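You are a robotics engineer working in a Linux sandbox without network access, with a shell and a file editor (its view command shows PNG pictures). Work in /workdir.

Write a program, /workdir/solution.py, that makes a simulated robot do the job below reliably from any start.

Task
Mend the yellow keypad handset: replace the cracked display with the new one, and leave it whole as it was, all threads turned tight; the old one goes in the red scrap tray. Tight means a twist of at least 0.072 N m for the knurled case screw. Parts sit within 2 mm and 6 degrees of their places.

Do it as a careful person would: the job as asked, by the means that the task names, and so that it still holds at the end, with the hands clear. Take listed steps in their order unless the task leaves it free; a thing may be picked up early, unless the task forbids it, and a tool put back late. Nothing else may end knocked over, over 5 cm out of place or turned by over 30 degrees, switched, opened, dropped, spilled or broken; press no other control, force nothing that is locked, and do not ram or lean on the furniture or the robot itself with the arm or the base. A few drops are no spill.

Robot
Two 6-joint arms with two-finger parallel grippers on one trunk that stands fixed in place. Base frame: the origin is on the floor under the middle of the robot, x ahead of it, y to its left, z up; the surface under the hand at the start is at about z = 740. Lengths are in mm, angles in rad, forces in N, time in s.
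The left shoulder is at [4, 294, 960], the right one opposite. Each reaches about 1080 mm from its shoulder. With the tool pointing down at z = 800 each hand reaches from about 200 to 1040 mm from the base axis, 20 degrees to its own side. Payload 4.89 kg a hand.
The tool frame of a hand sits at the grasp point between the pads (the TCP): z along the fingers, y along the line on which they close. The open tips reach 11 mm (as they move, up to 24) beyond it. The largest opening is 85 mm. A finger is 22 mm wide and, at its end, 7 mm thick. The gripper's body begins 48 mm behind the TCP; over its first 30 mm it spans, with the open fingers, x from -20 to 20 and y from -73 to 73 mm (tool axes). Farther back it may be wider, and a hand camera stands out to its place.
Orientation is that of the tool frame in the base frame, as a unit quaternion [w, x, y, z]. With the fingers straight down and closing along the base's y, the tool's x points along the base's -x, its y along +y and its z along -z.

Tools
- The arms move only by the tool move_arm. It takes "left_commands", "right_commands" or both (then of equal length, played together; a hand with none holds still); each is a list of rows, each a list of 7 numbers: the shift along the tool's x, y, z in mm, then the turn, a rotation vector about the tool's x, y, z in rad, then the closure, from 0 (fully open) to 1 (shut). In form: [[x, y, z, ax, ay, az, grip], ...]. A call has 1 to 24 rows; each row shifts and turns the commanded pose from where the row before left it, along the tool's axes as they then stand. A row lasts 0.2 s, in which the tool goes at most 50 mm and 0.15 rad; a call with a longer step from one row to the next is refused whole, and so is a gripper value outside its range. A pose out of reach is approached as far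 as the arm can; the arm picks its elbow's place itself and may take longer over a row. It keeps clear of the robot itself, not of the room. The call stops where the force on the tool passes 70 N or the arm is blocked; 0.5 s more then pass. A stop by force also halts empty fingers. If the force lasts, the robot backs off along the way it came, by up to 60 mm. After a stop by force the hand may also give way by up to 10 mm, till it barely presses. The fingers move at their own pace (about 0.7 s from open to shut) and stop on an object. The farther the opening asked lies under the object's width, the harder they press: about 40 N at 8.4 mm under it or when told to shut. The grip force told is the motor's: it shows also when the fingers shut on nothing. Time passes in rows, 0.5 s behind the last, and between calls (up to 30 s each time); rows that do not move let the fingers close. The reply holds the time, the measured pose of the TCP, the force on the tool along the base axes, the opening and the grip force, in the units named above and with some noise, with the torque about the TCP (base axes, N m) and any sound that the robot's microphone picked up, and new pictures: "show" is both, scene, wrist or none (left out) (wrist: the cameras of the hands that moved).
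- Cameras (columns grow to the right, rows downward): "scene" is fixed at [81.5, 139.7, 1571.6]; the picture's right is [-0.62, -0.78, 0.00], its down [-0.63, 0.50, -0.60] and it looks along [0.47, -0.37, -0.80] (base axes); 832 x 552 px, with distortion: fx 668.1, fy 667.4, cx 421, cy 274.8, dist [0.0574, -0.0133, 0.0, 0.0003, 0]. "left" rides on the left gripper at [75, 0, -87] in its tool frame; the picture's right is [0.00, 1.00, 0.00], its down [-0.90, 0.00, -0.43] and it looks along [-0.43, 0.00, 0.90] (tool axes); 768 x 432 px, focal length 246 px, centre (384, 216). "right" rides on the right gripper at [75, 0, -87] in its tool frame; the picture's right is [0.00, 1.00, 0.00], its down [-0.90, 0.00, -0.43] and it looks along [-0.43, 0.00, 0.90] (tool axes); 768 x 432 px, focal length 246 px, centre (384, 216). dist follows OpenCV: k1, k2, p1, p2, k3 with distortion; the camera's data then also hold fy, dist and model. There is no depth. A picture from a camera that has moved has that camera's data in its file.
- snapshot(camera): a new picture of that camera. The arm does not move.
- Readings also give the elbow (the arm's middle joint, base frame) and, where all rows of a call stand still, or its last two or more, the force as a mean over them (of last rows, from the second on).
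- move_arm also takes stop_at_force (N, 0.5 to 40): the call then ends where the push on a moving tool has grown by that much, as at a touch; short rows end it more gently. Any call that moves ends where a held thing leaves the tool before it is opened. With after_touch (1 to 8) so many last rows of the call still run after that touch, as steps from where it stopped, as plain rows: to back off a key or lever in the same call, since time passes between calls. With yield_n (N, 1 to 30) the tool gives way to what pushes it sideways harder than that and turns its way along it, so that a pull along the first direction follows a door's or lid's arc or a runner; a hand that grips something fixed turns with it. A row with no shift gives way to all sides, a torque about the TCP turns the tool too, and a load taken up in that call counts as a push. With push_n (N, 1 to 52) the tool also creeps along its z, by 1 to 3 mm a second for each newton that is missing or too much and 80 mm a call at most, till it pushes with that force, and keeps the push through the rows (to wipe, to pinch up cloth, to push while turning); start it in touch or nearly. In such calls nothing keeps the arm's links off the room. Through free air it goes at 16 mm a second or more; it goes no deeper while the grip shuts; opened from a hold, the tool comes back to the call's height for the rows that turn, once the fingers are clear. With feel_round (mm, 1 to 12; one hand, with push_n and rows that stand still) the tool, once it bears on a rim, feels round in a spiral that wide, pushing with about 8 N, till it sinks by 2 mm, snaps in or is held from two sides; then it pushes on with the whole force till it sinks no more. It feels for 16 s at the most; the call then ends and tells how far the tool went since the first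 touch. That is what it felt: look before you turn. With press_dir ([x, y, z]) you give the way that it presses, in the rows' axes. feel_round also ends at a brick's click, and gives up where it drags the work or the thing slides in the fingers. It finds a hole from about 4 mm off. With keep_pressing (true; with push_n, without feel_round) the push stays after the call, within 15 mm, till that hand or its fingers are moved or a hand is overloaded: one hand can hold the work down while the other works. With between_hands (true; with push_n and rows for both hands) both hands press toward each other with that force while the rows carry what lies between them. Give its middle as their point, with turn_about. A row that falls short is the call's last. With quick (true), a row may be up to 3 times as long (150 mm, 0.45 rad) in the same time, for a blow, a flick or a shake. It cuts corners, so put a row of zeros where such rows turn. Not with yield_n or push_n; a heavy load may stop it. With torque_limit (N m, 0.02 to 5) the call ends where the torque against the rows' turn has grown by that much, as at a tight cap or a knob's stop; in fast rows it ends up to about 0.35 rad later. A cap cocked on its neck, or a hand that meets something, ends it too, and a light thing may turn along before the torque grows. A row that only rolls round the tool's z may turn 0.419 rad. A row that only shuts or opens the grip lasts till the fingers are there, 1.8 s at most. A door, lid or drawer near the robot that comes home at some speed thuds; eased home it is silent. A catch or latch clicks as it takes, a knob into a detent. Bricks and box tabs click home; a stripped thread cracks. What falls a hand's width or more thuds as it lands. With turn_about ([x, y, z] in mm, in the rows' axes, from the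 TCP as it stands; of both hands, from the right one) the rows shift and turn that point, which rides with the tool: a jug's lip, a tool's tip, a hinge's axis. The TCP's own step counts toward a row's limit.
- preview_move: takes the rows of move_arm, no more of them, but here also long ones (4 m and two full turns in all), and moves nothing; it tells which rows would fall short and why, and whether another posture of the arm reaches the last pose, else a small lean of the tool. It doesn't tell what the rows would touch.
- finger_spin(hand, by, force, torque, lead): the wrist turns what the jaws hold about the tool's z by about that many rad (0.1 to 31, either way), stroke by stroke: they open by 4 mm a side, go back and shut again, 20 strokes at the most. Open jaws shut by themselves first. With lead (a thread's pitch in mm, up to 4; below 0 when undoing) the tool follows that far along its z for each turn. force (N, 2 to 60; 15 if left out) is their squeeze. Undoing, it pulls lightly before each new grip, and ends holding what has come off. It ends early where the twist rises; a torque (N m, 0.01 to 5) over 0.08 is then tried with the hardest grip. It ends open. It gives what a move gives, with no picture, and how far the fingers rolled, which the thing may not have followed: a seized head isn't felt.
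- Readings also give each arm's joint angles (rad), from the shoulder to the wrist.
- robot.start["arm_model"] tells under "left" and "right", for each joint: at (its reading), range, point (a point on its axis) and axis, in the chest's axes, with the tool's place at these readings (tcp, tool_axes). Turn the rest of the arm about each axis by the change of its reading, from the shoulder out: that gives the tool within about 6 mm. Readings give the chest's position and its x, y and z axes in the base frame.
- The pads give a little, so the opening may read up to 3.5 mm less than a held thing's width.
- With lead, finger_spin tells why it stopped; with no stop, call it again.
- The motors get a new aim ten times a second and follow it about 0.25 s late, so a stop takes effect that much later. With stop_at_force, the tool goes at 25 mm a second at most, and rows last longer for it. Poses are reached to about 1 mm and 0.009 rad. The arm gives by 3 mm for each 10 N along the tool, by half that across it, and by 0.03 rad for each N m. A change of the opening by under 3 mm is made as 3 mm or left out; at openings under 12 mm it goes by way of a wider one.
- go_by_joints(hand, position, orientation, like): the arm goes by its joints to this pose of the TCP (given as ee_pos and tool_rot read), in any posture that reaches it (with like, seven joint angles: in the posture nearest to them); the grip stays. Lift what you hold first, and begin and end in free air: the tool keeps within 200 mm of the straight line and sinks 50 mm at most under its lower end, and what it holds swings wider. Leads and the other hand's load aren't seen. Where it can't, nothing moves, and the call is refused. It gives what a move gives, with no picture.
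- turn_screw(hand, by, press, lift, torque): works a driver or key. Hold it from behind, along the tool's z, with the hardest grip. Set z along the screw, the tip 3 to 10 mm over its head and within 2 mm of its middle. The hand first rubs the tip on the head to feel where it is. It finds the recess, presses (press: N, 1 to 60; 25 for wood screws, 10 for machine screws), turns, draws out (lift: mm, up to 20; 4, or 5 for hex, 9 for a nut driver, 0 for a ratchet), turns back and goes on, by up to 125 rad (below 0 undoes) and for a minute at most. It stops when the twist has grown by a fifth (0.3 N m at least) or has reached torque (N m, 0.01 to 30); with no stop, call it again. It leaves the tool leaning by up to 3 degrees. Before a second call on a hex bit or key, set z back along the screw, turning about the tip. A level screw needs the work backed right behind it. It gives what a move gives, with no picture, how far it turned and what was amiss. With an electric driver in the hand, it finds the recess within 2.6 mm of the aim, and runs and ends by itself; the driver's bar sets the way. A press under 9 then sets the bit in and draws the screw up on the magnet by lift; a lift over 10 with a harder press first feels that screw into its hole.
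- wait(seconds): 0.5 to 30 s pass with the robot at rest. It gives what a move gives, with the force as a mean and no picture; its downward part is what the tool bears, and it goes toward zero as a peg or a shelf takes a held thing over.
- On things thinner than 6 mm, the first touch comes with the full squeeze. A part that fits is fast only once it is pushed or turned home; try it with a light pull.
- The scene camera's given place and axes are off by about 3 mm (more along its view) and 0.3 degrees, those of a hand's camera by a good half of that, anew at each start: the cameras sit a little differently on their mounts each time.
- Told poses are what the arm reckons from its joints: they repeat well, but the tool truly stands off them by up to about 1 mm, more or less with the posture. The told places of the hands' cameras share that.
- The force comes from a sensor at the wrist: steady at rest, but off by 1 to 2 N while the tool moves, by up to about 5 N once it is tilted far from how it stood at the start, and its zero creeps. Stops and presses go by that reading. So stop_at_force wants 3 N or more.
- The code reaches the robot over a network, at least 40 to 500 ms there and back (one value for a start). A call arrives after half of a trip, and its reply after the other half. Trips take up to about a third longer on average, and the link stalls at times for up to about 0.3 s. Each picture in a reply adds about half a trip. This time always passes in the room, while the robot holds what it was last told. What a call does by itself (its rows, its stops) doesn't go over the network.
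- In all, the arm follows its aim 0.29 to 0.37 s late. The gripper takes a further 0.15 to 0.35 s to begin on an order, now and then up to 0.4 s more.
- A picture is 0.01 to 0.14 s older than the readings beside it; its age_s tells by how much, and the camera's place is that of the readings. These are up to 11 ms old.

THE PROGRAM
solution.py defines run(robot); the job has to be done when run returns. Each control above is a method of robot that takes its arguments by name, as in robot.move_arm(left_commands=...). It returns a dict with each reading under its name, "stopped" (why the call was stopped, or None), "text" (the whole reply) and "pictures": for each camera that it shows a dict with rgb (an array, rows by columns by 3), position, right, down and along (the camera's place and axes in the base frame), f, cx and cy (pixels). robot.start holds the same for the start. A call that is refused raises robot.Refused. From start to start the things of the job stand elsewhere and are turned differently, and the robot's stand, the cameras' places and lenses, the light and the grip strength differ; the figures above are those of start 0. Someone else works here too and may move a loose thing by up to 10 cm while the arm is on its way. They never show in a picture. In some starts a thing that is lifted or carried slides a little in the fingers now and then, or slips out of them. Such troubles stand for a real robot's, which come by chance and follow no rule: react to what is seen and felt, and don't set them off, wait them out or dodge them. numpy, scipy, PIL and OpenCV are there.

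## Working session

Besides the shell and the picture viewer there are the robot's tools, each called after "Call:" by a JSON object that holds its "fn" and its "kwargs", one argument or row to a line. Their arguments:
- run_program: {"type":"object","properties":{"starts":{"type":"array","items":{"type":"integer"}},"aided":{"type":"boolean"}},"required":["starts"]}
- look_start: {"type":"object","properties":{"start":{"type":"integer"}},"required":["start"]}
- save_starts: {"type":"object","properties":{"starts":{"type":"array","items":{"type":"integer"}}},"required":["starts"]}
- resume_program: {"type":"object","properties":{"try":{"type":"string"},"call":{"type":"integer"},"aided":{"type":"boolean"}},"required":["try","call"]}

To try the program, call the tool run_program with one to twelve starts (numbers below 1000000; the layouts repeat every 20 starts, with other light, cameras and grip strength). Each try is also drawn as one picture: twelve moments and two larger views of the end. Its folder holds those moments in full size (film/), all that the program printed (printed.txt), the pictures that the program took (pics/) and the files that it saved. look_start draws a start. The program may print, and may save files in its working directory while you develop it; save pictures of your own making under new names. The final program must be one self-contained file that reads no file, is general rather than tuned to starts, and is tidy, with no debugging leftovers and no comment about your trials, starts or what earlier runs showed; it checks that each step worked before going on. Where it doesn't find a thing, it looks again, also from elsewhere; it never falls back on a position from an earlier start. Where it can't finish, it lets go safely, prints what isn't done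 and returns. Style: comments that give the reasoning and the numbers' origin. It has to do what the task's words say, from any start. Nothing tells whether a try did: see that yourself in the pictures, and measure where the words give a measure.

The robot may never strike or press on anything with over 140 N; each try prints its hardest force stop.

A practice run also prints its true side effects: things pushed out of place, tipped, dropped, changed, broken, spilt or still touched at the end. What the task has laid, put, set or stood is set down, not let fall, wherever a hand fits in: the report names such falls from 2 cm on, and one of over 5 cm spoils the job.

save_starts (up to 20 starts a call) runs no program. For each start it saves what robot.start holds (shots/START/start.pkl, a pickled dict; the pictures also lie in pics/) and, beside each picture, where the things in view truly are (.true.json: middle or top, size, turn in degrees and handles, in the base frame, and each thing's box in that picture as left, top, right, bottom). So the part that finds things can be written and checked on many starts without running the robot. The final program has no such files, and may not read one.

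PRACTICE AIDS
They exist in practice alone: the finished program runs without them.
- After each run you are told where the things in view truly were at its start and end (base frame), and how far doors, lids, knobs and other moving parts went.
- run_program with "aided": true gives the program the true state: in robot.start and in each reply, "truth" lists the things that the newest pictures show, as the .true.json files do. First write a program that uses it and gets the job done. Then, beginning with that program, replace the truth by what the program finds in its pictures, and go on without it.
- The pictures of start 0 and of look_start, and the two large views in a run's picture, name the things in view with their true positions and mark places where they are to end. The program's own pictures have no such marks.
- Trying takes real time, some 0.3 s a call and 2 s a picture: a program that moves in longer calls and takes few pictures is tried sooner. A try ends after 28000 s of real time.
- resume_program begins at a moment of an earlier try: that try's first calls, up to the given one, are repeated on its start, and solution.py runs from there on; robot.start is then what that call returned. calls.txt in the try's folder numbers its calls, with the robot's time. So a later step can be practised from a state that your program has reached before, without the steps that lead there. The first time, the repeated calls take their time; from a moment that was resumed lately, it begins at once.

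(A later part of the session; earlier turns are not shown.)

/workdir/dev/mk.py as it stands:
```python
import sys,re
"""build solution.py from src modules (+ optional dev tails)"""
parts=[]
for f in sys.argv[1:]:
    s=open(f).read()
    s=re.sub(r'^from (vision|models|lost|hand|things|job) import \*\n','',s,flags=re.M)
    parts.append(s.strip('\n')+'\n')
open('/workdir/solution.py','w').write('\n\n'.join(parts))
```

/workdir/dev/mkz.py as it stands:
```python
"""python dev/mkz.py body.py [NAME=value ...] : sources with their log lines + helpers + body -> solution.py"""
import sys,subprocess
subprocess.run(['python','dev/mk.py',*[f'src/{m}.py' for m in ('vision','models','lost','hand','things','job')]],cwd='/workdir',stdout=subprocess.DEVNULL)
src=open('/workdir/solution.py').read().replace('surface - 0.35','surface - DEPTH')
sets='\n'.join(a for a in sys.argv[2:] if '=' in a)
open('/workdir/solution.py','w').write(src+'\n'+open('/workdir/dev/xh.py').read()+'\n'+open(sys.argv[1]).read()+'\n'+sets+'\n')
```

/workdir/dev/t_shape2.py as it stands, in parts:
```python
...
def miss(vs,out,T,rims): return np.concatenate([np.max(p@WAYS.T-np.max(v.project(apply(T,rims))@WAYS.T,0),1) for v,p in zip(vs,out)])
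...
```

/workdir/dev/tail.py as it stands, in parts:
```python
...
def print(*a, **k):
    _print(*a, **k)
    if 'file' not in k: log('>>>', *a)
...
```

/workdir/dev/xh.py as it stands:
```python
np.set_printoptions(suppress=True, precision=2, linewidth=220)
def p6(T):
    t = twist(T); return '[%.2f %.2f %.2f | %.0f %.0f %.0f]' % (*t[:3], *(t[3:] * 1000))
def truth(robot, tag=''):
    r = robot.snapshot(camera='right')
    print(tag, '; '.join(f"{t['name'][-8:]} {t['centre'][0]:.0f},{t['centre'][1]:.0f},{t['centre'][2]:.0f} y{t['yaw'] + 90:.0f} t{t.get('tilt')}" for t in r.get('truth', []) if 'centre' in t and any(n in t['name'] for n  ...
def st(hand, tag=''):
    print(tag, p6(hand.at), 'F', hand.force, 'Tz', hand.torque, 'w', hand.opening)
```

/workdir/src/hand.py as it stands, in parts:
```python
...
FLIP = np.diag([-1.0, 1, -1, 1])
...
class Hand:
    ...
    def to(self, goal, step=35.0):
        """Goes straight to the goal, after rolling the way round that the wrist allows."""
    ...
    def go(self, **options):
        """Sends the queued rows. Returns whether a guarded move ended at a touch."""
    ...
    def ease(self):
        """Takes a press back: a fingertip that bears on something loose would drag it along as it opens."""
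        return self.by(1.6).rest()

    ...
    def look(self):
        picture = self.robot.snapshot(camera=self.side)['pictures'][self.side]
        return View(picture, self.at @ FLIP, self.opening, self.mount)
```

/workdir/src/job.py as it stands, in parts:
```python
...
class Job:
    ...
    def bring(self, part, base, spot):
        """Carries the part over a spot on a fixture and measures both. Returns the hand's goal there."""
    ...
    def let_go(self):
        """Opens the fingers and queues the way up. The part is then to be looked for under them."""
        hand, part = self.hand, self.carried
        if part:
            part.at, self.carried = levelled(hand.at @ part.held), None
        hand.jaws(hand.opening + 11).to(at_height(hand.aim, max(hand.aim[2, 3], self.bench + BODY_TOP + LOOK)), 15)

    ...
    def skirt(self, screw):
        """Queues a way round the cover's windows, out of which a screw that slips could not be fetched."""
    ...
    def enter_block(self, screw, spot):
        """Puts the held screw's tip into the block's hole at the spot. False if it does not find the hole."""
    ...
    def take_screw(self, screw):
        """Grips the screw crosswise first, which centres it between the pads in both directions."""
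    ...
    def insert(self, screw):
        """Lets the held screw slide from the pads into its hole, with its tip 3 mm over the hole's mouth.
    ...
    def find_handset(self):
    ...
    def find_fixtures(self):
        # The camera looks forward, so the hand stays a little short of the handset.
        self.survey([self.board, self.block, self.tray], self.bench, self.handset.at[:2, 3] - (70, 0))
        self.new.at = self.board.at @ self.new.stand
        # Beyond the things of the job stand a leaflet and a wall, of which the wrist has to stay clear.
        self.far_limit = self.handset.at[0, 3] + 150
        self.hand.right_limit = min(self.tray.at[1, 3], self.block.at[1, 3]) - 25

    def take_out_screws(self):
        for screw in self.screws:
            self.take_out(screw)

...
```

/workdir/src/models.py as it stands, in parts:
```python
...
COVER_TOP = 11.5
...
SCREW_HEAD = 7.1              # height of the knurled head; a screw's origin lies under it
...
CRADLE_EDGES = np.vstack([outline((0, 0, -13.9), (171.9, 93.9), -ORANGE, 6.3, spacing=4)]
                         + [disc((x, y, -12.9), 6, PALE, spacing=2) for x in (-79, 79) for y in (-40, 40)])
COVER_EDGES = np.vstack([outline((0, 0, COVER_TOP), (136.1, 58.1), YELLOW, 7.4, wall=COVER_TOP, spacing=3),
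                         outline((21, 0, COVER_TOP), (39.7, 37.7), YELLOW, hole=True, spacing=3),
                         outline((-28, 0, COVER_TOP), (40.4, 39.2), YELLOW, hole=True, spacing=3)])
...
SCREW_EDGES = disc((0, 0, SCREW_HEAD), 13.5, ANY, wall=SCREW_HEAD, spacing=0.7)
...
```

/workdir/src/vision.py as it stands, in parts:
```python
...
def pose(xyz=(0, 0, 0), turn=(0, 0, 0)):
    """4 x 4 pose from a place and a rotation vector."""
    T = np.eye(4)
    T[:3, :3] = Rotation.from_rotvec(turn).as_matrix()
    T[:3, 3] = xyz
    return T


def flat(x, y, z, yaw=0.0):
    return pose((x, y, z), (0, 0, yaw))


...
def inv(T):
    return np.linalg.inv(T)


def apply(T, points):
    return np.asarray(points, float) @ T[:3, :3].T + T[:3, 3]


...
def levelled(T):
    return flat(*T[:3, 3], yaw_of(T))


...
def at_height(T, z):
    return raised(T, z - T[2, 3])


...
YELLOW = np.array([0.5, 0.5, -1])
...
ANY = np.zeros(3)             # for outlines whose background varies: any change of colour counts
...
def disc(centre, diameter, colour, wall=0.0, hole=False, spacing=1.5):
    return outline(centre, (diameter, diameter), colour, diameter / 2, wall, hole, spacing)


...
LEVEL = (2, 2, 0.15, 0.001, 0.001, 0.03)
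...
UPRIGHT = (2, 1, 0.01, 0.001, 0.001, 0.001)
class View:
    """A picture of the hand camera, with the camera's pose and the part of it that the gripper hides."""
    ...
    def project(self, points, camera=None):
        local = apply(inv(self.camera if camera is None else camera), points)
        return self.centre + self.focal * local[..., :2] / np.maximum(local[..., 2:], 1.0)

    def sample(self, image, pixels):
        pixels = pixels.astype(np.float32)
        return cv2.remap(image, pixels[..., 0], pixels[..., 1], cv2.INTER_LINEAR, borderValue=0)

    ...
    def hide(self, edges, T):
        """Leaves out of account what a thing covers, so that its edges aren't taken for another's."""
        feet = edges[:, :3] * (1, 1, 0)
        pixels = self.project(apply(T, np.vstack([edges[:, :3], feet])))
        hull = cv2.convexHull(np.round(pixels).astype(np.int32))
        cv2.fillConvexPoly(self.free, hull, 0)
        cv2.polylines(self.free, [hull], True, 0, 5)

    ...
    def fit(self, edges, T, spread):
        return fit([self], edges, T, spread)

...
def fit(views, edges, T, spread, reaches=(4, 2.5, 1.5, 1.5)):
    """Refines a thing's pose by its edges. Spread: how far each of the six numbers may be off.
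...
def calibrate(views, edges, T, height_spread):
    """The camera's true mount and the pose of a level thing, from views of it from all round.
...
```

View /tmp/a.png

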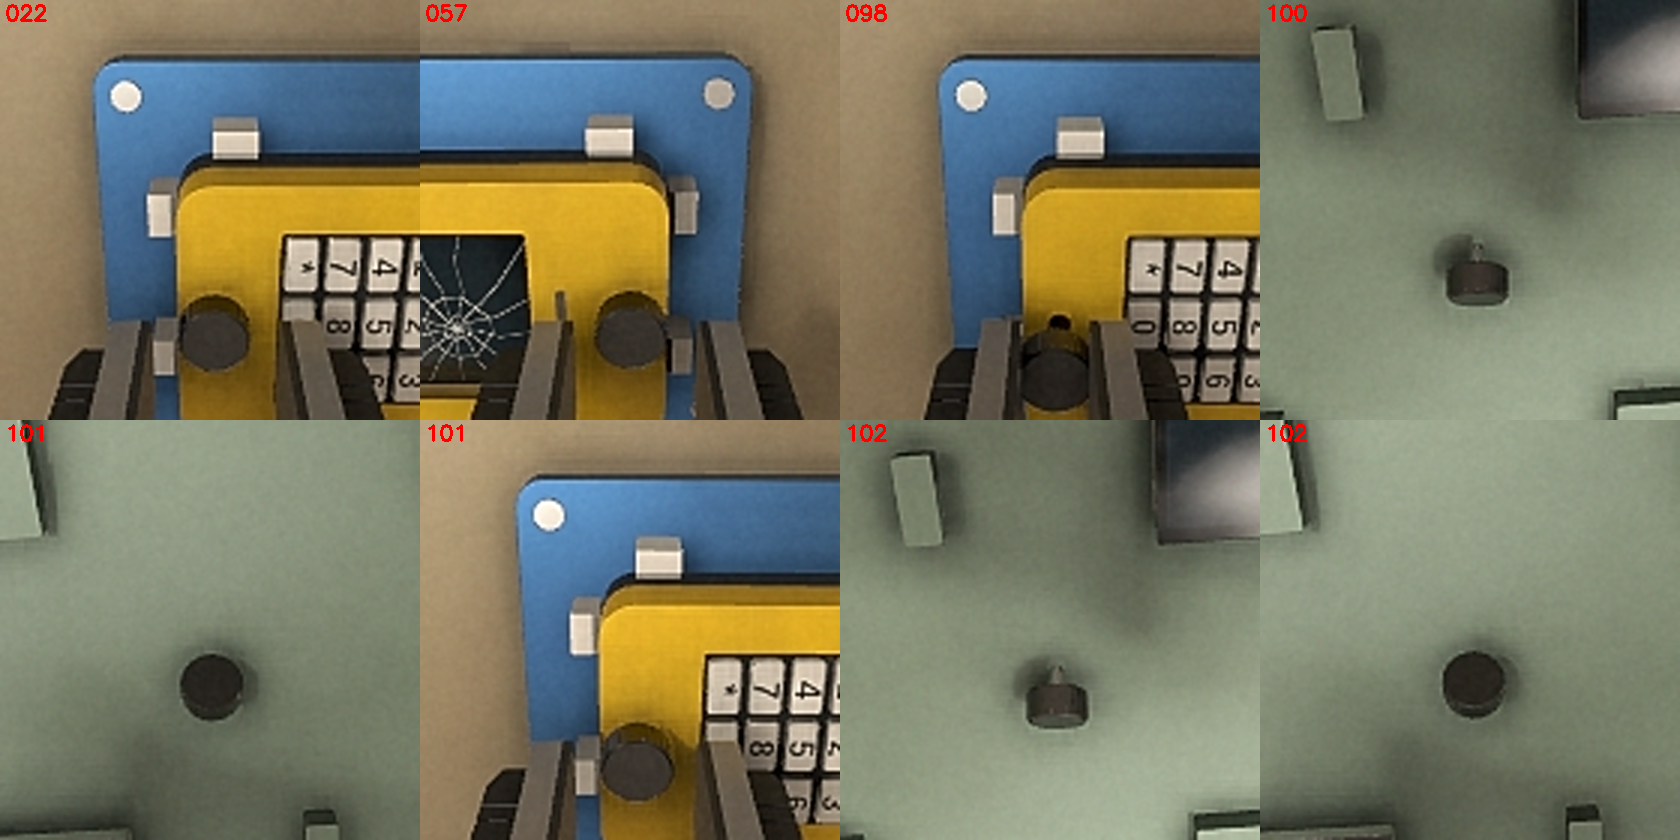

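```bash
cd /workdir; cat > dev/h_off.py <<'EOF'
import sys,glob,json,pickle,cv2,numpy as np
sys.path.insert(0,'/workdir/src')
from things import *
from hand import FLIP
def load(f):
    j=json.load(open(f[:-4]+'.json')); j['rgb']=cv2.imread(f)[...,::-1]; return j
def view(f,opening,mount=None):
    j=load(f); A=np.column_stack([j[k] for k in ('right','down','along')])
    Rt=A@np.linalg.inv(np.array([[0,1,0],[-.9,0,-.43],[-.43,0,.9]]).T/np.hypot(.9,.43))
    R=Rotation.from_matrix(Rt); tool=pose(np.array(j['position'])-R.apply([75,0,-88]),R.as_rotvec())
    return View(j,tool,opening,mount)
out=[]
for d in sorted(glob.glob('/workdir/runs/06[56]_*')):
    tr=[r for r in map(json.loads,open(d+'/trials.txt')) if 'tip' in r]
    fs=sorted(glob.glob(d+'/pics/*_right.png'),key=lambda f:int(f.split('/')[-1].split('_')[0]))
    hole=np.array(tr[0]['hole']); H=flat(hole[0]+61,hole[1],hole[2]-COVER_TOP)
    mount,T,q=calibrate([view(f,85) for f in fs[2:5]],np.vstack([COVER_EDGES,CRADLE_EDGES]),H,0.01)
    br=[]
    for f in fs:
        try: t=json.load(open(f[:-4]+'.true.json'))
        except FileNotFoundError: continue
        t=t if isinstance(t,list) else t.get('things',t)
        s=[x for x in t if 'case screw' in x['name'] and 'centre' in x and 784<x['centre'][2]<793 and np.hypot(*(np.array(x['centre'])-hole)[:2])<5]
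        if s: br.append(f)
    print(d[-12:],len(tr),len(br),round(q,2))
    if len(br)==len(tr):
        out+=[(d[-8:],f,mount,r) for f,r in zip(br,tr)]
pickle.dump(out,open('/tmp/hole.pkl','wb'))
EOF
ls runs/066_start127/pics | head -12 | tr '\n' ' '; python dev/h_off.py
```

```text
000_left.json 000_left.png 000_right.json 000_right.png 000_scene.json 000_scene.png 004_right.json 004_right.png 007_right.json 007_right.png 009_right.json 009_right.png 065_start125 10 0 0.89
066_start104 19 0 0.9
066_start110 11 0 0.9
066_start113 14 0 0.9
066_start116 15 0 0.9
066_start117 2 0 0.88
066_start118 8 0 0.89
066_start121 21 0 0.9
066_start122 7 0 0.9
066_start123 23 0 0.89
066_start125 8 0 0.88
066_start127 33 0 0.89
/066_start52 21 0 0.89
```

```bash
cd /workdir; python - <<'EOF'
s=open('dev/h_off.py').read()
a=s.index("        try: t=json"); b=s.index("    print(d[-12:]")
s=s[:a]+'''        j=json.load(open(f[:-4]+'.json'))
        if abs(j['right'][0])<0.98 or abs(j['position'][0]-hole[0])>6 or abs(j['position'][1]-hole[1]-75)>8: continue
        v=view(f,13.6,mount)
        c=v.sample(v.rgb,v.project(apply(v.tool,np.array([[(x,y,z) for x in (11,10) for z in (17,14) for y in (-8.8,8.8)]]))))[0]@YELLOW
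        if c.mean()<0.15: br.append(f)
'''+s[b:]
open('dev/h_off.py','w').write(s)
EOF
python dev/h_off.py
```

```text
065_start125 10 10 0.89
066_start104 19 21 0.9
066_start110 11 12 0.9
066_start113 14 22 0.9
066_start116 15 19 0.9
066_start117 2 2 0.88
066_start118 8 10 0.89
066_start121 21 26 0.9
066_start122 7 11 0.9
066_start123 23 31 0.89
066_start125 8 14 0.88
066_start127 33 36 0.89
/066_start52 21 24 0.89
```

```bash
cd /workdir; python - <<'EOF'
s=open('dev/h_off.py').read()
a=s.index("    br=[]"); b=s.index("    print(d[-12:]")
s=s[:a]+'''    br=[]
    snaps=[int(l.split()[0]) for l in open(d+'/calls.txt') if 'snapshot' in l]
    assert len(snaps)==len(fs)-1
    def near(f):
        j=json.load(open(f[:-4]+'.json'))
        return abs(j['right'][0])>0.98 and abs(j['position'][0]-hole[0])<6 and abs(j['position'][1]-hole[1]-75)<8
    i=0
    while i<len(snaps)-1 and len(br)<len(tr):
        if near(fs[i+1]) and near(fs[i+2]) and snaps[i+1]-snaps[i]==3+tr[len(br)]['soft']:
            br.append(fs[i+1]); i+=1
        i+=1
'''+s[b:]
open('dev/h_off.py','w').write(s)
EOF
python dev/h_off.py | tr '\n' ';'; cat > dev/h_show.py <<'EOF'
exec(open('/workdir/dev/h_off.py').read().split('out=[]')[0])
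D=pickle.load(open('/tmp/hole.pkl','rb')); ims=[]; seen=set()
for run,f,mount,r in D:
    if run in seen: continue
    seen.add(run); v=view(f,13.6,mount); u=np.round(v.project(np.array(r['hole']))).astype(int)
    ims.append(cv2.resize(cv2.imread(f)[u[1]-12:u[1]+38,u[0]-20:u[0]+20],None,fx=7,fy=7,interpolation=cv2.INTER_NEAREST))
cv2.imwrite('/tmp/a.png',np.vstack([np.hstack(ims[:6]),np.hstack(ims[6:12])]))
EOF
python dev/h_show.py
```

```text
065_start125 10 10 0.89;066_start104 19 19 0.9;066_start110 11 11 0.9;066_start113 14 14 0.9;066_start116 15 15 0.9;066_start117 2 2 0.88;066_start118 8 8 0.89;066_start121 21 21 0.9;066_start122 7 7 0.9;066_start123 23 23 0.89;066_start125 8 8 0.88;066_start127 33 33 0.89;/066_start52 21 21 0.89;
```

View /tmp/a.png

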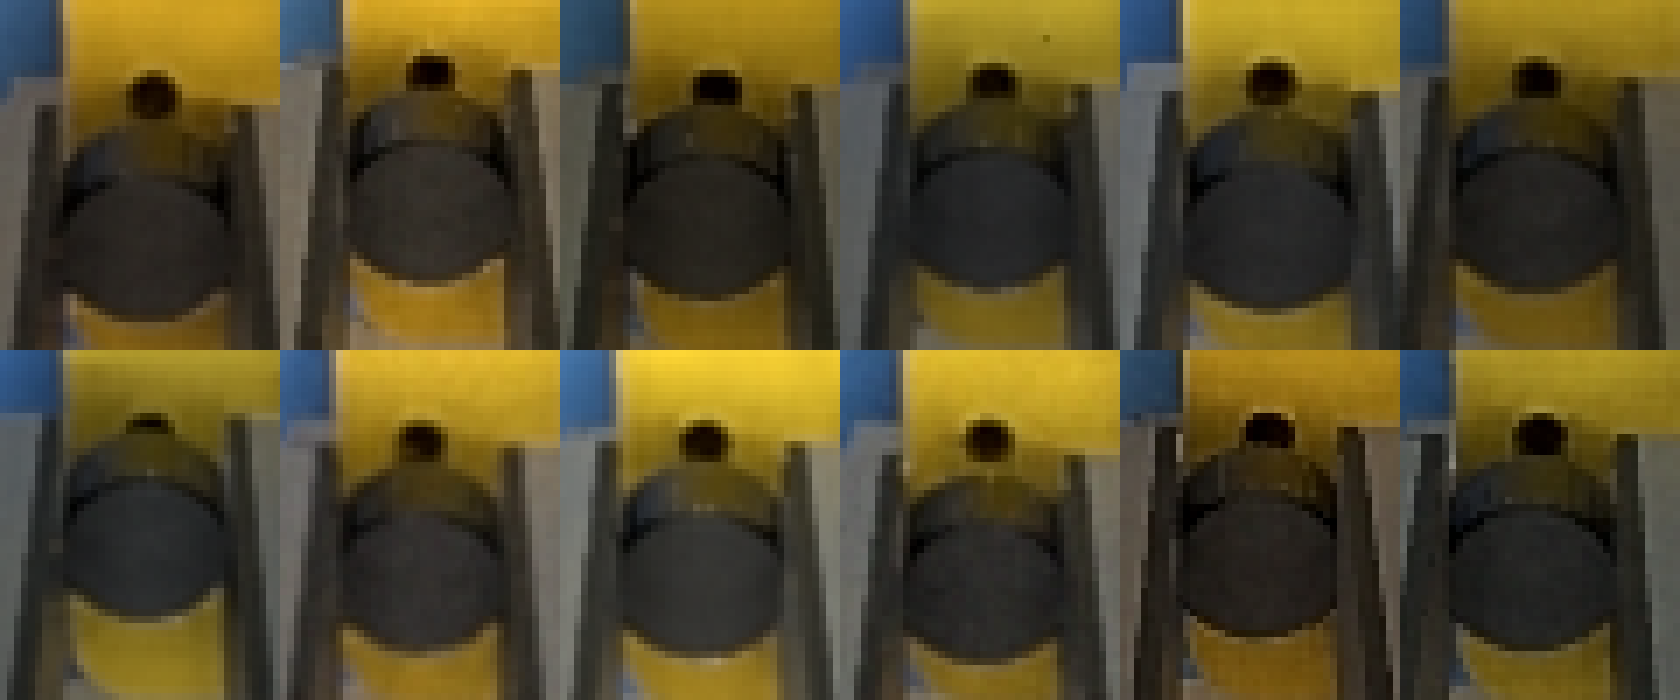

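```bash
cd /workdir; cat > dev/h_fit.py <<'EOF'
exec(open('/workdir/dev/h_off.py').read().split('out=[]')[0])
from scipy.optimize import minimize
D=pickle.load(open('/tmp/hole.pkl','rb'))
TOP=disc((0,0,SCREW_HEAD),13.5,ANY,spacing=0.7)
rows=[]
for run,f,mount,r in D:
    v=view(f,13.6,mount); hole=np.array(r['hole']); H=flat(hole[0]+61,hole[1],hole[2]-COVER_TOP)
    hand=levelled(v.tool@FLIP); S=hand@flat(0,0,r['held'][2])
    So,qo=v.fit(SCREW_EDGES,S,UPRIGHT); Sn,qn=v.fit(TOP,So,UPRIGHT); Sb,qb=v.fit(np.vstack([TOP,SCREW_EDGES]),So,UPRIGHT)
    free=v.free.copy(); v.hide(SCREW_EDGES,So)
    C,qc=v.fit(COVER_EDGES,H,LEVEL); Ho=at_height(levelled(C),H[2,3])@flat(-61,0,COVER_TOP)
    v.free=free
    res=[]
    for dia in (3.5,3.9):
        E=disc((0,0,0),dia,YELLOW,hole=True,spacing=0.4); E=E[E[:,1]>-0.3]
        Hn,qh=fit([v],E,Ho,(1,1,.01,.001,.001,.001),(1.5,1.5)); res.append((Hn-Ho)[:2,3].tolist()+[qh])
    rows.append(dict(run=run,r=r,top=(Sn-So)[:2,3],both=(Sb-So)[:2,3],qn=qn,qo=qo,old=(So-S)[:2,3],hole=np.array(res)))
pickle.dump(rows,open('/tmp/hole2.pkl','wb'))
for run in sorted({x['run'] for x in rows}):
    X=[x for x in rows if x['run']==run]; g=lambda k:np.array([x[k] for x in X]); B=[x for x in X if x['r']['pulls'] is None]
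    print(run,len(X),'top',g('top').mean(0).round(2),g('top').std(0).round(2),'q',g('qn').mean().round(2),g('qo').mean().round(2),'| blk old',np.mean([x['old'] for x in B],0).round(2),np.std([x['old'] for x in B],0).round(2),'new',np.mean([x['old']+x['top'] for x in B],0).round(2),np.std([x['old']+x['top'] for x in B],0).round(2),'| hole',g('hole')[:,0].mean(0).round(2),g('hole')[:,0,:2].std(0).round(2))
d=np.array([np.array(x['r']['tip'])[:2]-x['r']['hole'][:2] for x in rows]); miss=np.array([not x['r']['ok'] for x in rows])
top=np.array([x['top'] for x in rows]); hole=np.array([x['hole'][0,:2] for x in rows]); held=np.array([[x['r']['held'][1],-x['r']['held'][0]] for x in rows])
def best(o,sel=slice(None)):
    def nll(p):
        bx,by,r0,s,pm=p
        P=np.clip(1/(1+np.exp(-pm))/(1+np.exp(-(np.hypot(*(o[sel]-[bx,by]).T)-r0)/abs(s))),1e-4,1-1e-4)
        return -np.sum(np.where(miss[sel],np.log(P),np.log(1-P)))
    r=min((minimize(nll,[*np.random.randn(2)*.2,.8,.15,0],method='Nelder-Mead') for _ in range(10)),key=lambda r:r.fun); return round(r.fun,1),r.x.round(2)
for n,o in dict(old=d,top=d+top,hole=d-hole,holex=d-hole*[1,0],both=d+top-hole,noheld=d-held,noheld_hole=d-held-hole).items(): print(n,*best(o))
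for s in (0,1): print('soft',s,*best(d+top-hole,np.array([x['r']['soft']==s for x in rows])))
EOF
python dev/h_fit.py 2>&1 | grep -v -i "warn\|P=np"
```

```text
_start52 21 top [-0.08  0.16] [0.12 0.05] q 1.0 0.92 | blk old [-0.07 -0.31] [0.1  0.06] new [-0.1  -0.19] [0.05 0.04] | hole [0.17 0.52 0.96] [0.06 0.06]
start104 19 top [-0.03  0.15] [0.11 0.05] q 1.0 0.92 | blk old [ 0.02 -0.29] [0.09 0.09] new [ 0.03 -0.14] [0.08 0.1 ] | hole [0.17 0.53 0.97] [0.08 0.06]
start110 11 top [0.1  0.18] [0.11 0.05] q 0.97 0.93 | blk old [-0.21 -0.49] [0.1  0.11] new [-0.11 -0.31] [0.05 0.08] | hole [-0.21  0.51  0.95] [0.13 0.05]
start113 14 top [-0.11  0.17] [0.06 0.04] q 1.0 0.9 | blk old [-0.07 -0.45] [0.03 0.08] new [-0.16 -0.29] [0.04 0.08] | hole [0.12 0.41 0.99] [0.06 0.04]
start116 15 top [-0.07  0.17] [0.09 0.12] q 0.99 0.87 | blk old [ 0.02 -0.08] [0.03 0.16] new [-0.05  0.05] [0.05 0.2 ] | hole [0.2  0.52 0.97] [0.06 0.05]
start117 2 top [-0.01  0.21] [0. 0.] q 1.0 0.94 | blk old [0.11 0.  ] [0.   0.06] new [0.1  0.21] [0.   0.06] | hole [0.18 0.5  0.97] [0.05 0.01]
start118 8 top [-0.    0.13] [0.09 0.07] q 1.0 0.85 | blk old [-0.13  0.12] [0.17 0.63] new [-0.15  0.18] [0.12 0.56] | hole [0.01 0.44 0.99] [0.22 0.13]
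start121 21 top [-0.04  0.16] [0.13 0.05] q 0.95 0.9 | blk old [-0.   -0.28] [0.15 0.09] new [ 0.01 -0.13] [0.08 0.06] | hole [0.09 0.42 0.98] [0.11 0.07]
start122 7 top [-0.1   0.17] [0.12 0.05] q 0.98 0.92 | blk old [ 0.08 -0.28] [0.05 0.04] new [-0.05 -0.11] [0.04 0.04] | hole [0.18 0.46 1.  ] [0.02 0.03]
start123 23 top [-0.03  0.14] [0.08 0.05] q 0.99 0.88 | blk old [-0.02 -0.31] [0.05 0.11] new [-0.07 -0.17] [0.05 0.12] | hole [0.13 0.41 0.99] [0.05 0.06]
start125 18 top [0.02 0.2 ] [0.11 0.07] q 0.96 0.92 | blk old [ 0.12 -0.24] [0.12 0.09] new [ 0.04 -0.06] [0.06 0.11] | hole [0.15 0.47 0.99] [0.04 0.06]
start127 33 top [-0.02  0.16] [0.11 0.06] q 0.95 0.95 | blk old [ 0.02 -0.2 ] [0.16 0.12] new [-0.05 -0.05] [0.09 0.1 ] | hole [0.03 0.48 0.97] [0.13 0.07]
old 110.2 [0.16 0.35 1.06 0.31 0.53]
top 109.9 [0.13 0.55 1.04 0.29 0.46]
hole 109.5 [-0.   -0.15  0.97  0.22  0.31]
holex 109.9 [0.03 0.35 1.03 0.28 0.47]
both 109.5 [-0.01  0.07  0.97  0.23  0.3 ]
noheld 105.1 [ 0.    0.1   0.86  0.07 -0.01]
noheld_hole 105.9 [-0.05 -0.3   0.89  0.12  0.07]
soft 0 54.6 [ 0.58  0.13  2.07  1.07 27.76]
soft 1 47.1 [-0.14 -0.04  0.95 -0.    0.01]
```

```bash
cd /workdir; cat > dev/y_sym.py <<'EOF'
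_out = open('trials.txt', 'w')
def log(*a): pass
def say(*a):
    _out.write(' '.join(map(str, a)) + '\n'); _out.flush()
HOLE_EDGES = disc((0, 0, 0), 3.6, YELLOW, hole=True, spacing=0.4)
FACE_EDGES = disc((0, 0, SCREW_HEAD), 13.5, ANY, spacing=0.7)
def run(robot):
    job = Job(robot); hand = job.hand
    job.find_handset(); job.find_fixtures(); job.take_out_screws()
    for screw in job.screws:
        job.take_screw(screw); job.skirt(screw)
        gripped = screw.held
        for shift in (0, 5, 6):
            got = []
            for yaw in (-np.pi / 2, np.pi / 2):
                seat = screw.seat @ flat(0, 0, 0, yaw)
                screw.held = gripped
                job.bring(screw, job.handset, seat @ flat(shift, 0, 0))
                view = hand.look()
                head, q1 = view.fit(FACE_EDGES, hand.at @ screw.held, UPRIGHT)
                hole, q2 = view.fit(HOLE_EDGES, job.handset.at @ seat, UPRIGHT)
                got.append(np.r_[(job.handset.at @ seat)[:2, 3], hole[:2, 3], screw.held[:2, 3], (inv(hand.at) @ head)[:2, 3], q1, q2])
            a, b = got
            say(screw.name[:3], shift, 'half diff cover', (a - b)[:2] / 2, 'hole', (a - b)[2:4] / 2, 'mean hole-cover', ((a + b)[2:4] - (a + b)[:2]) / 2, 'held old', (a + b)[4:6] / 2, 'face', (a + b)[6:8] / 2, 'q', np.minimum(a, b)[8:])
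        screw.held = gripped
        job.skirt(screw); job.enter_block(screw, screw.stand); hand.ease(); job.let_go(); hand.go()
    hand.to(flat(400, -400, 1100)).go()
EOF
python dev/mkz.py dev/y_sym.py
```

```text
(no output)
```

Call:
{"fn": "run_program", "kwargs": {
  "starts": [125,104,121,116]
}}

```text
start 125: the program ran to its end; ended at 310 s after 133 calls; force stops 0; side effects: none; picture: runs/069_start125/film.png
truly, at the start (base frame, mm): new display middle [484.0, -98.0, 754.0], turned -90.0 degrees; display retainer middle [635.0, -210.0, 765.0], turned -90.0 degrees; keypad middle [607.0, -210.0, 771.0], turned -90.0 degrees; yellow front cover middle [635.0, -210.0, 768.0], turned -90.0 degrees; knurled case screw middle [574.0, -210.0, 774.0], turned -90.0 degrees; knurled case screw middle [696.0, -210.0, 774.0], turned -90.0 degrees; cracked display middle [655.0, -210.0, 764.0], turned -90.0 degrees; red scrap tray top [675.0, -390.0, 744.0], turned -90.0 degrees; screw block middle [535.0, -360.0, 746.0], turned -90.0 degrees; zoom camera middle [570.0, 159.0, 754.0], turned -90.0 degrees; processor shield middle [515.0, 159.0, 754.0], turned -90.0 degrees; spares board middle [584.0, -38.0, 749.0], turned -90.0 degrees; wide camera middle [570.0, 211.0, 754.0], turned -90.0 degrees; vibration motor middle [515.0, 211.0, 755.0], turned -90.0 degrees; module bracket middle [690.0, 159.0, 754.0], turned -90.0 degrees; lens ring middle [625.0, 211.0, 754.0], turned -90.0 degrees
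truly, at the end (base frame, mm): new display middle [484.0, -98.0, 754.0], turned -90.0 degrees; display retainer middle [635.0, -210.0, 765.0], turned -90.0 degrees; keypad middle [607.0, -210.0, 771.0], turned -90.0 degrees; yellow front cover middle [635.0, -210.0, 768.0], turned -90.0 degrees; knurled case screw middle [535.0, -380.0, 753.0], turned -43.0 degrees; knurled case screw middle [535.0, -340.0, 753.0], turned -36.0 degrees; cracked display middle [655.0, -210.0, 764.0], turned -90.0 degrees; red scrap tray top [675.0, -390.0, 744.0], turned -90.0 degrees; speaker module middle [515.0, 315.0, 755.0], turned -90.0 degrees; charging port module middle [515.0, 263.0, 755.0], turned -90.0 degrees; vibration motor middle [515.0, 211.0, 755.0], turned -90.0 degrees; radio shield middle [570.0, 315.0, 754.0], turned -90.0 degrees; sim holder middle [570.0, 263.0, 754.0], turned -90.0 degrees; wide camera middle [570.0, 211.0, 754.0], turned -90.0 degrees; processor shield middle [515.0, 159.0, 754.0], turned -90.0 degrees; earpiece module middle [625.0, 315.0, 754.0], turned -90.0 degrees

start 104: the program ran to its end; ended at 302 s after 133 calls; force stops 0; side effects: none; picture: runs/069_start104/film.png
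truly, at the start (base frame, mm): new display middle [496.0, -48.0, 754.0], turned -97.0 degrees; display retainer middle [635.0, -210.0, 765.0], turned -90.0 degrees; keypad middle [607.0, -210.0, 771.0], turned -90.0 degrees; yellow front cover middle [635.0, -210.0, 768.0], turned -90.0 degrees; knurled case screw middle [574.0, -210.0, 774.0], turned -90.0 degrees; knurled case screw middle [696.0, -210.0, 774.0], turned -90.0 degrees; cracked display middle [655.0, -210.0, 764.0], turned -90.0 degrees; red scrap tray top [675.0, -390.0, 744.0], turned -90.0 degrees; screw block middle [535.0, -360.0, 746.0], turned -90.0 degrees; spares board middle [603.0, -1.0, 749.0], turned -97.0 degrees; zoom camera middle [570.0, 159.0, 754.0], turned -90.0 degrees; processor shield middle [515.0, 159.0, 754.0], turned -90.0 degrees; module bracket middle [690.0, 159.0, 754.0], turned -90.0 degrees; wide camera middle [570.0, 211.0, 754.0], turned -90.0 degrees; vibration motor middle [515.0, 211.0, 755.0], turned -90.0 degrees; lens ring middle [625.0, 211.0, 754.0], turned -90.0 degrees
truly, at the end (base frame, mm): new display middle [496.0, -48.0, 754.0], turned -97.0 degrees; display retainer middle [635.0, -210.0, 765.0], turned -90.0 degrees; keypad middle [607.0, -210.0, 771.0], turned -90.0 degrees; yellow front cover middle [635.0, -210.0, 768.0], turned -90.0 degrees; knurled case screw middle [535.0, -380.0, 753.0], turned -44.0 degrees; knurled case screw middle [536.0, -340.0, 753.0], turned -37.0 degrees; cracked display middle [655.0, -210.0, 764.0], turned -90.0 degrees; red scrap tray top [675.0, -390.0, 744.0], turned -90.0 degrees; speaker module middle [515.0, 315.0, 755.0], turned -90.0 degrees; charging port module middle [515.0, 263.0, 755.0],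 turned -90.0 degrees; vibration motor middle [515.0, 211.0, 755.0], turned -90.0 degrees; radio shield middle [570.0, 315.0, 754.0], turned -90.0 degrees; sim holder middle [570.0, 263.0, 754.0], turned -90.0 degrees; wide camera middle [570.0, 211.0, 754.0], turned -90.0 degrees; processor shield middle [515.0, 159.0, 754.0], turned -90.0 degrees; earpiece module middle [625.0, 315.0, 754.0], turned -90.0 degrees

start 121: the program ran to its end; ended at 290 s after 133 calls; force stops 0; side effects: none; picture: runs/069_start121/film.png
truly, at the start (base frame, mm): new display middle [600.0, -132.0, 754.0], turned -94.0 degrees; display retainer middle [735.0, -260.0, 765.0], turned -90.0 degrees; keypad middle [707.0, -260.0, 771.0], turned -90.0 degrees; yellow front cover middle [735.0, -260.0, 768.0], turned -90.0 degrees; knurled case screw middle [674.0, -260.0, 774.0], turned -90.0 degrees; knurled case screw middle [796.0, -260.0, 774.0], turned -90.0 degrees; cracked display middle [755.0, -260.0, 764.0], turned -90.0 degrees; red scrap tray top [775.0, -440.0, 744.0], turned -90.0 degrees; zoom camera middle [670.0, 109.0, 754.0], turned -90.0 degrees; processor shield middle [615.0, 109.0, 754.0], turned -90.0 degrees; wide camera middle [670.0, 161.0, 754.0], turned -90.0 degrees; vibration motor middle [615.0, 161.0, 755.0], turned -90.0 degrees; spares board middle [704.0, -79.0, 749.0], turned -94.0 degrees; lens ring middle [725.0, 161.0, 754.0], turned -90.0 degrees; module bracket middle [790.0, 109.0, 754.0], turned -90.0 degrees; module parts board middle [710.0, 187.0, 748.0], turned -90.0 degrees
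truly, at the end (base frame, mm): new display middle [600.0, -132.0, 754.0], turned -94.0 degrees; display retainer middle [735.0, -260.0, 765.0], turned -90.0 degrees; keypad middle [707.0, -260.0, 771.0], turned -90.0 degrees; yellow front cover middle [735.0, -260.0, 768.0], turned -90.0 degrees; knurled case screw middle [636.0, -430.0, 753.0], turned -32.0 degrees; knurled case screw middle [636.0, -390.0, 753.0], turned -31.0 degrees; cracked display middle [755.0, -260.0, 764.0], turned -90.0 degrees; red scrap tray top [775.0, -440.0, 744.0], turned -90.0 degrees; speaker module middle [615.0, 265.0, 755.0], turned -90.0 degrees; charging port module middle [615.0, 213.0, 755.0], turned -90.0 degrees; vibration motor middle [615.0, 161.0, 755.0], turned -90.0 degrees; radio shield middle [670.0, 265.0, 754.0], turned -90.0 degrees; sim holder middle [670.0, 213.0, 754.0], turned -90.0 degrees; processor shield middle [615.0, 109.0, 754.0], turned -90.0 degrees; wide camera middle [670.0, 161.0, 754.0], turned -90.0 degrees; earpiece module middle [725.0, 265.0, 754.0], turned -90.0 degrees

start 116: the program ran to its end; ended at 296 s after 138 calls; force stops 0; side effects: none; picture: runs/069_start116/film.png
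truly, at the start (base frame, mm): new display middle [428.0, -109.0, 754.0], turned -82.0 degrees; display retainer middle [535.0, -210.0, 765.0], turned -90.0 degrees; keypad middle [507.0, -210.0, 771.0], turned -90.0 degrees; yellow front cover middle [535.0, -210.0, 768.0], turned -90.0 degrees; knurled case screw middle [474.0, -210.0, 774.0], turned -90.0 degrees; knurled case screw middle [596.0, -210.0, 774.0], turned -90.0 degrees; cracked display middle [555.0, -210.0, 764.0], turned -90.0 degrees; red scrap tray top [575.0, -390.0, 744.0], turned -90.0 degrees; screw block middle [435.0, -360.0, 746.0], turned -90.0 degrees; red scrap tray middle [575.0, -390.0, 751.0], turned -90.0 degrees; module bracket middle [590.0, 159.0, 754.0], turned -90.0 degrees; spares board middle [518.0, -35.0, 749.0], turned -82.0 degrees; zoom camera middle [470.0, 159.0, 754.0], turned -90.0 degrees; handset body middle [535.0, -210.0, 762.0], turned -90.0 degrees; lens ring middle [525.0, 211.0, 754.0], turned -90.0 degrees; processor shield middle [415.0, 159.0, 754.0], turned -90.0 degrees
truly, at the end (base frame, mm): new display middle [428.0, -109.0, 754.0], turned -82.0 degrees; display retainer middle [535.0, -210.0, 765.0], turned -90.0 degrees; keypad middle [507.0, -211.0, 771.0], turned -90.0 degrees; yellow front cover middle [535.0, -210.0, 768.0], turned -90.0 degrees; knurled case screw middle [435.0, -380.0, 753.0], turned -44.0 degrees; knurled case screw middle [435.0, -340.0, 753.0], turned -61.0 degrees; cracked display middle [555.0, -210.0, 764.0], turned -90.0 degrees; red scrap tray top [575.0, -390.0, 744.0], turned -90.0 degrees; radio shield middle [470.0, 315.0, 754.0], turned -90.0 degrees; speaker module middle [415.0, 315.0, 755.0], turned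 -90.0 degrees; sim holder middle [470.0, 263.0, 754.0], turned -90.0 degrees; charging port module middle [415.0, 263.0, 755.0], turned -90.0 degrees; earpiece module middle [525.0, 315.0, 754.0], turned -90.0 degrees; lens ring middle [525.0, 263.0, 754.0], turned -90.0 degrees; wide camera middle [470.0, 211.0, 754.0], turned -90.0 degrees; vibration motor middle [415.0, 211.0, 755.0], turned -90.0 degrees
```

```bash
cd /workdir; cp final_060.py solution.py; cat runs/069_start*/trials.txt
```

```text
low 0 half diff cover [-0.02 -0.06] hole [0.04 0.36] mean hole-cover [0.14 0.16] held old [ 0.24 -0.09] face [0.06 0.01] q [0.7  0.78]
low 5 half diff cover [-0.19  0.04] hole [-0.2   0.26] mean hole-cover [ 0.03 -0.07] held old [ 0.42 -0.1 ] face [-0.01 -0.1 ] q [0.78 0.72]
low 6 half diff cover [0.01 0.08] hole [0.04 0.22] mean hole-cover [-0.04 -0.08] held old [ 0.33 -0.21] face [ 0.02 -0.1 ] q [0.74 0.59]
upp 0 half diff cover [-0.06 -0.05] hole [-0.04  0.4 ] mean hole-cover [-0.1   0.03] held old [ 0.17 -0.01] face [ 0.03 -0.01] q [0.87 0.59]
upp 5 half diff cover [-0.19 -0.21] hole [-0.21 -0.13] mean hole-cover [-0.02  0.09] held old [ 0.39 -0.11] face [0.12 0.04] q [0.78 0.84]
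upp 6 half diff cover [0.11 0.09] hole [0.04 0.32] mean hole-cover [ 0.03 -0.06] held old [ 0.42 -0.13] face [ 0.11 -0.13] q [0.74 0.62]
low 0 half diff cover [ 0.13 -0.03] hole [0.05 0.28] mean hole-cover [ 0.17 -0.09] held old [0.24 0.15] face [0.04 0.07] q [0.92 0.91]
low 5 half diff cover [-0.13 -0.01] hole [-0.08  0.18] mean hole-cover [-0.    0.05] held old [-0.78  0.04] face [-1.54  0.1 ] q [0.8  0.53]
low 6 half diff cover [ 0. -0.] hole [-0.05  0.17] mean hole-cover [ 0.02 -0.17] held old [-0.79  0.06] face [-1.52  0.  ] q [0.79 0.56]
upp 0 half diff cover [-0.09 -0.01] hole [-0.18  0.4 ] mean hole-cover [-0.04  0.14] held old [0.   0.13] face [-0.18  0.04] q [0.84 0.75]
upp 5 half diff cover [ 0.05 -0.1 ] hole [0.01 0.03] mean hole-cover [-0.06  0.02] held old [0.08 0.12] face [-0.2   0.03] q [0.88 0.72]
upp 6 half diff cover [-0.03 -0.05] hole [-0.11  0.2 ] mean hole-cover [0.   0.13] held old [-0.09  0.08] face [-0.53  0.03] q [0.84 0.59]
low 0 half diff cover [-0.04 -0.13] hole [-0.    0.13] mean hole-cover [ 0.1  -0.15] held old [ 0.11 -0.1 ] face [ 0.03 -0.  ] q [0.83 0.84]
low 5 half diff cover [-0.    0.09] hole [-0.06  0.13] mean hole-cover [ 0.08 -0.02] held old [ 0.42 -0.18] face [ 0.02 -0.03] q [0.75 1.  ]
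low 6 half diff cover [ 0.05 -0.13] hole [ 0.01 -0.15] mean hole-cover [ 0.03 -0.05] held old [0.39 0.11] face [0.04 0.15] q [0.83 0.91]
upp 0 half diff cover [-0.15 -0.27] hole [-0.1   0.06] mean hole-cover [-0.24 -0.06] held old [2.88 0.38] face [2.82 0.45] q [0.48 0.91]
upp 5 half diff cover [ 0.11 -0.28] hole [ 0.02 -0.02] mean hole-cover [-0.19  0.05] held old [ 0.44 -0.27] face [ 0.08 -0.05] q [0.75 0.88]
upp 6 half diff cover [-0.06 -0.1 ] hole [-0.07  0.02] mean hole-cover [-0.14 -0.06] held old [ 0.52 -0.14] face [ 0.12 -0.14] q [0.79 1.  ]
low 0 half diff cover [0.01 0.05] hole [0.12 0.54] mean hole-cover [0.32 0.11] held old [2.32 0.1 ] face [2.33 0.05] q [0.44 0.91]
low 5 half diff cover [ 0.03 -0.05] hole [0.17 0.14] mean hole-cover [0.01 0.04] held old [ 0.2  -0.02] face [-0.2   0.09] q [0.92 0.59]
low 6 half diff cover [-0.01 -0.06] hole [0.03 0.13] mean hole-cover [0.05 0.  ] held old [ 0.21 -0.  ] face [-0.08  0.37] q [0.83 0.69]
upp 0 half diff cover [0.05 0.02] hole [0.05 0.43] mean hole-cover [-0.28 -0.06] held old [-0.2  -0.04] face [-0.38 -0.  ] q [0.84 0.91]
upp 5 half diff cover [-0.06 -0.09] hole [-0.14  0.03] mean hole-cover [0.08 0.16] held old [ 0.11 -0.02] face [-0.39  0.06] q [0.58 0.62]
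upp 6 half diff cover [0.01 0.02] hole [0.02 0.2 ] mean hole-cover [-0.07  0.01] held old [-0.02 -0.13] face [-0.4  -0.02] q [0.83 0.75]
```

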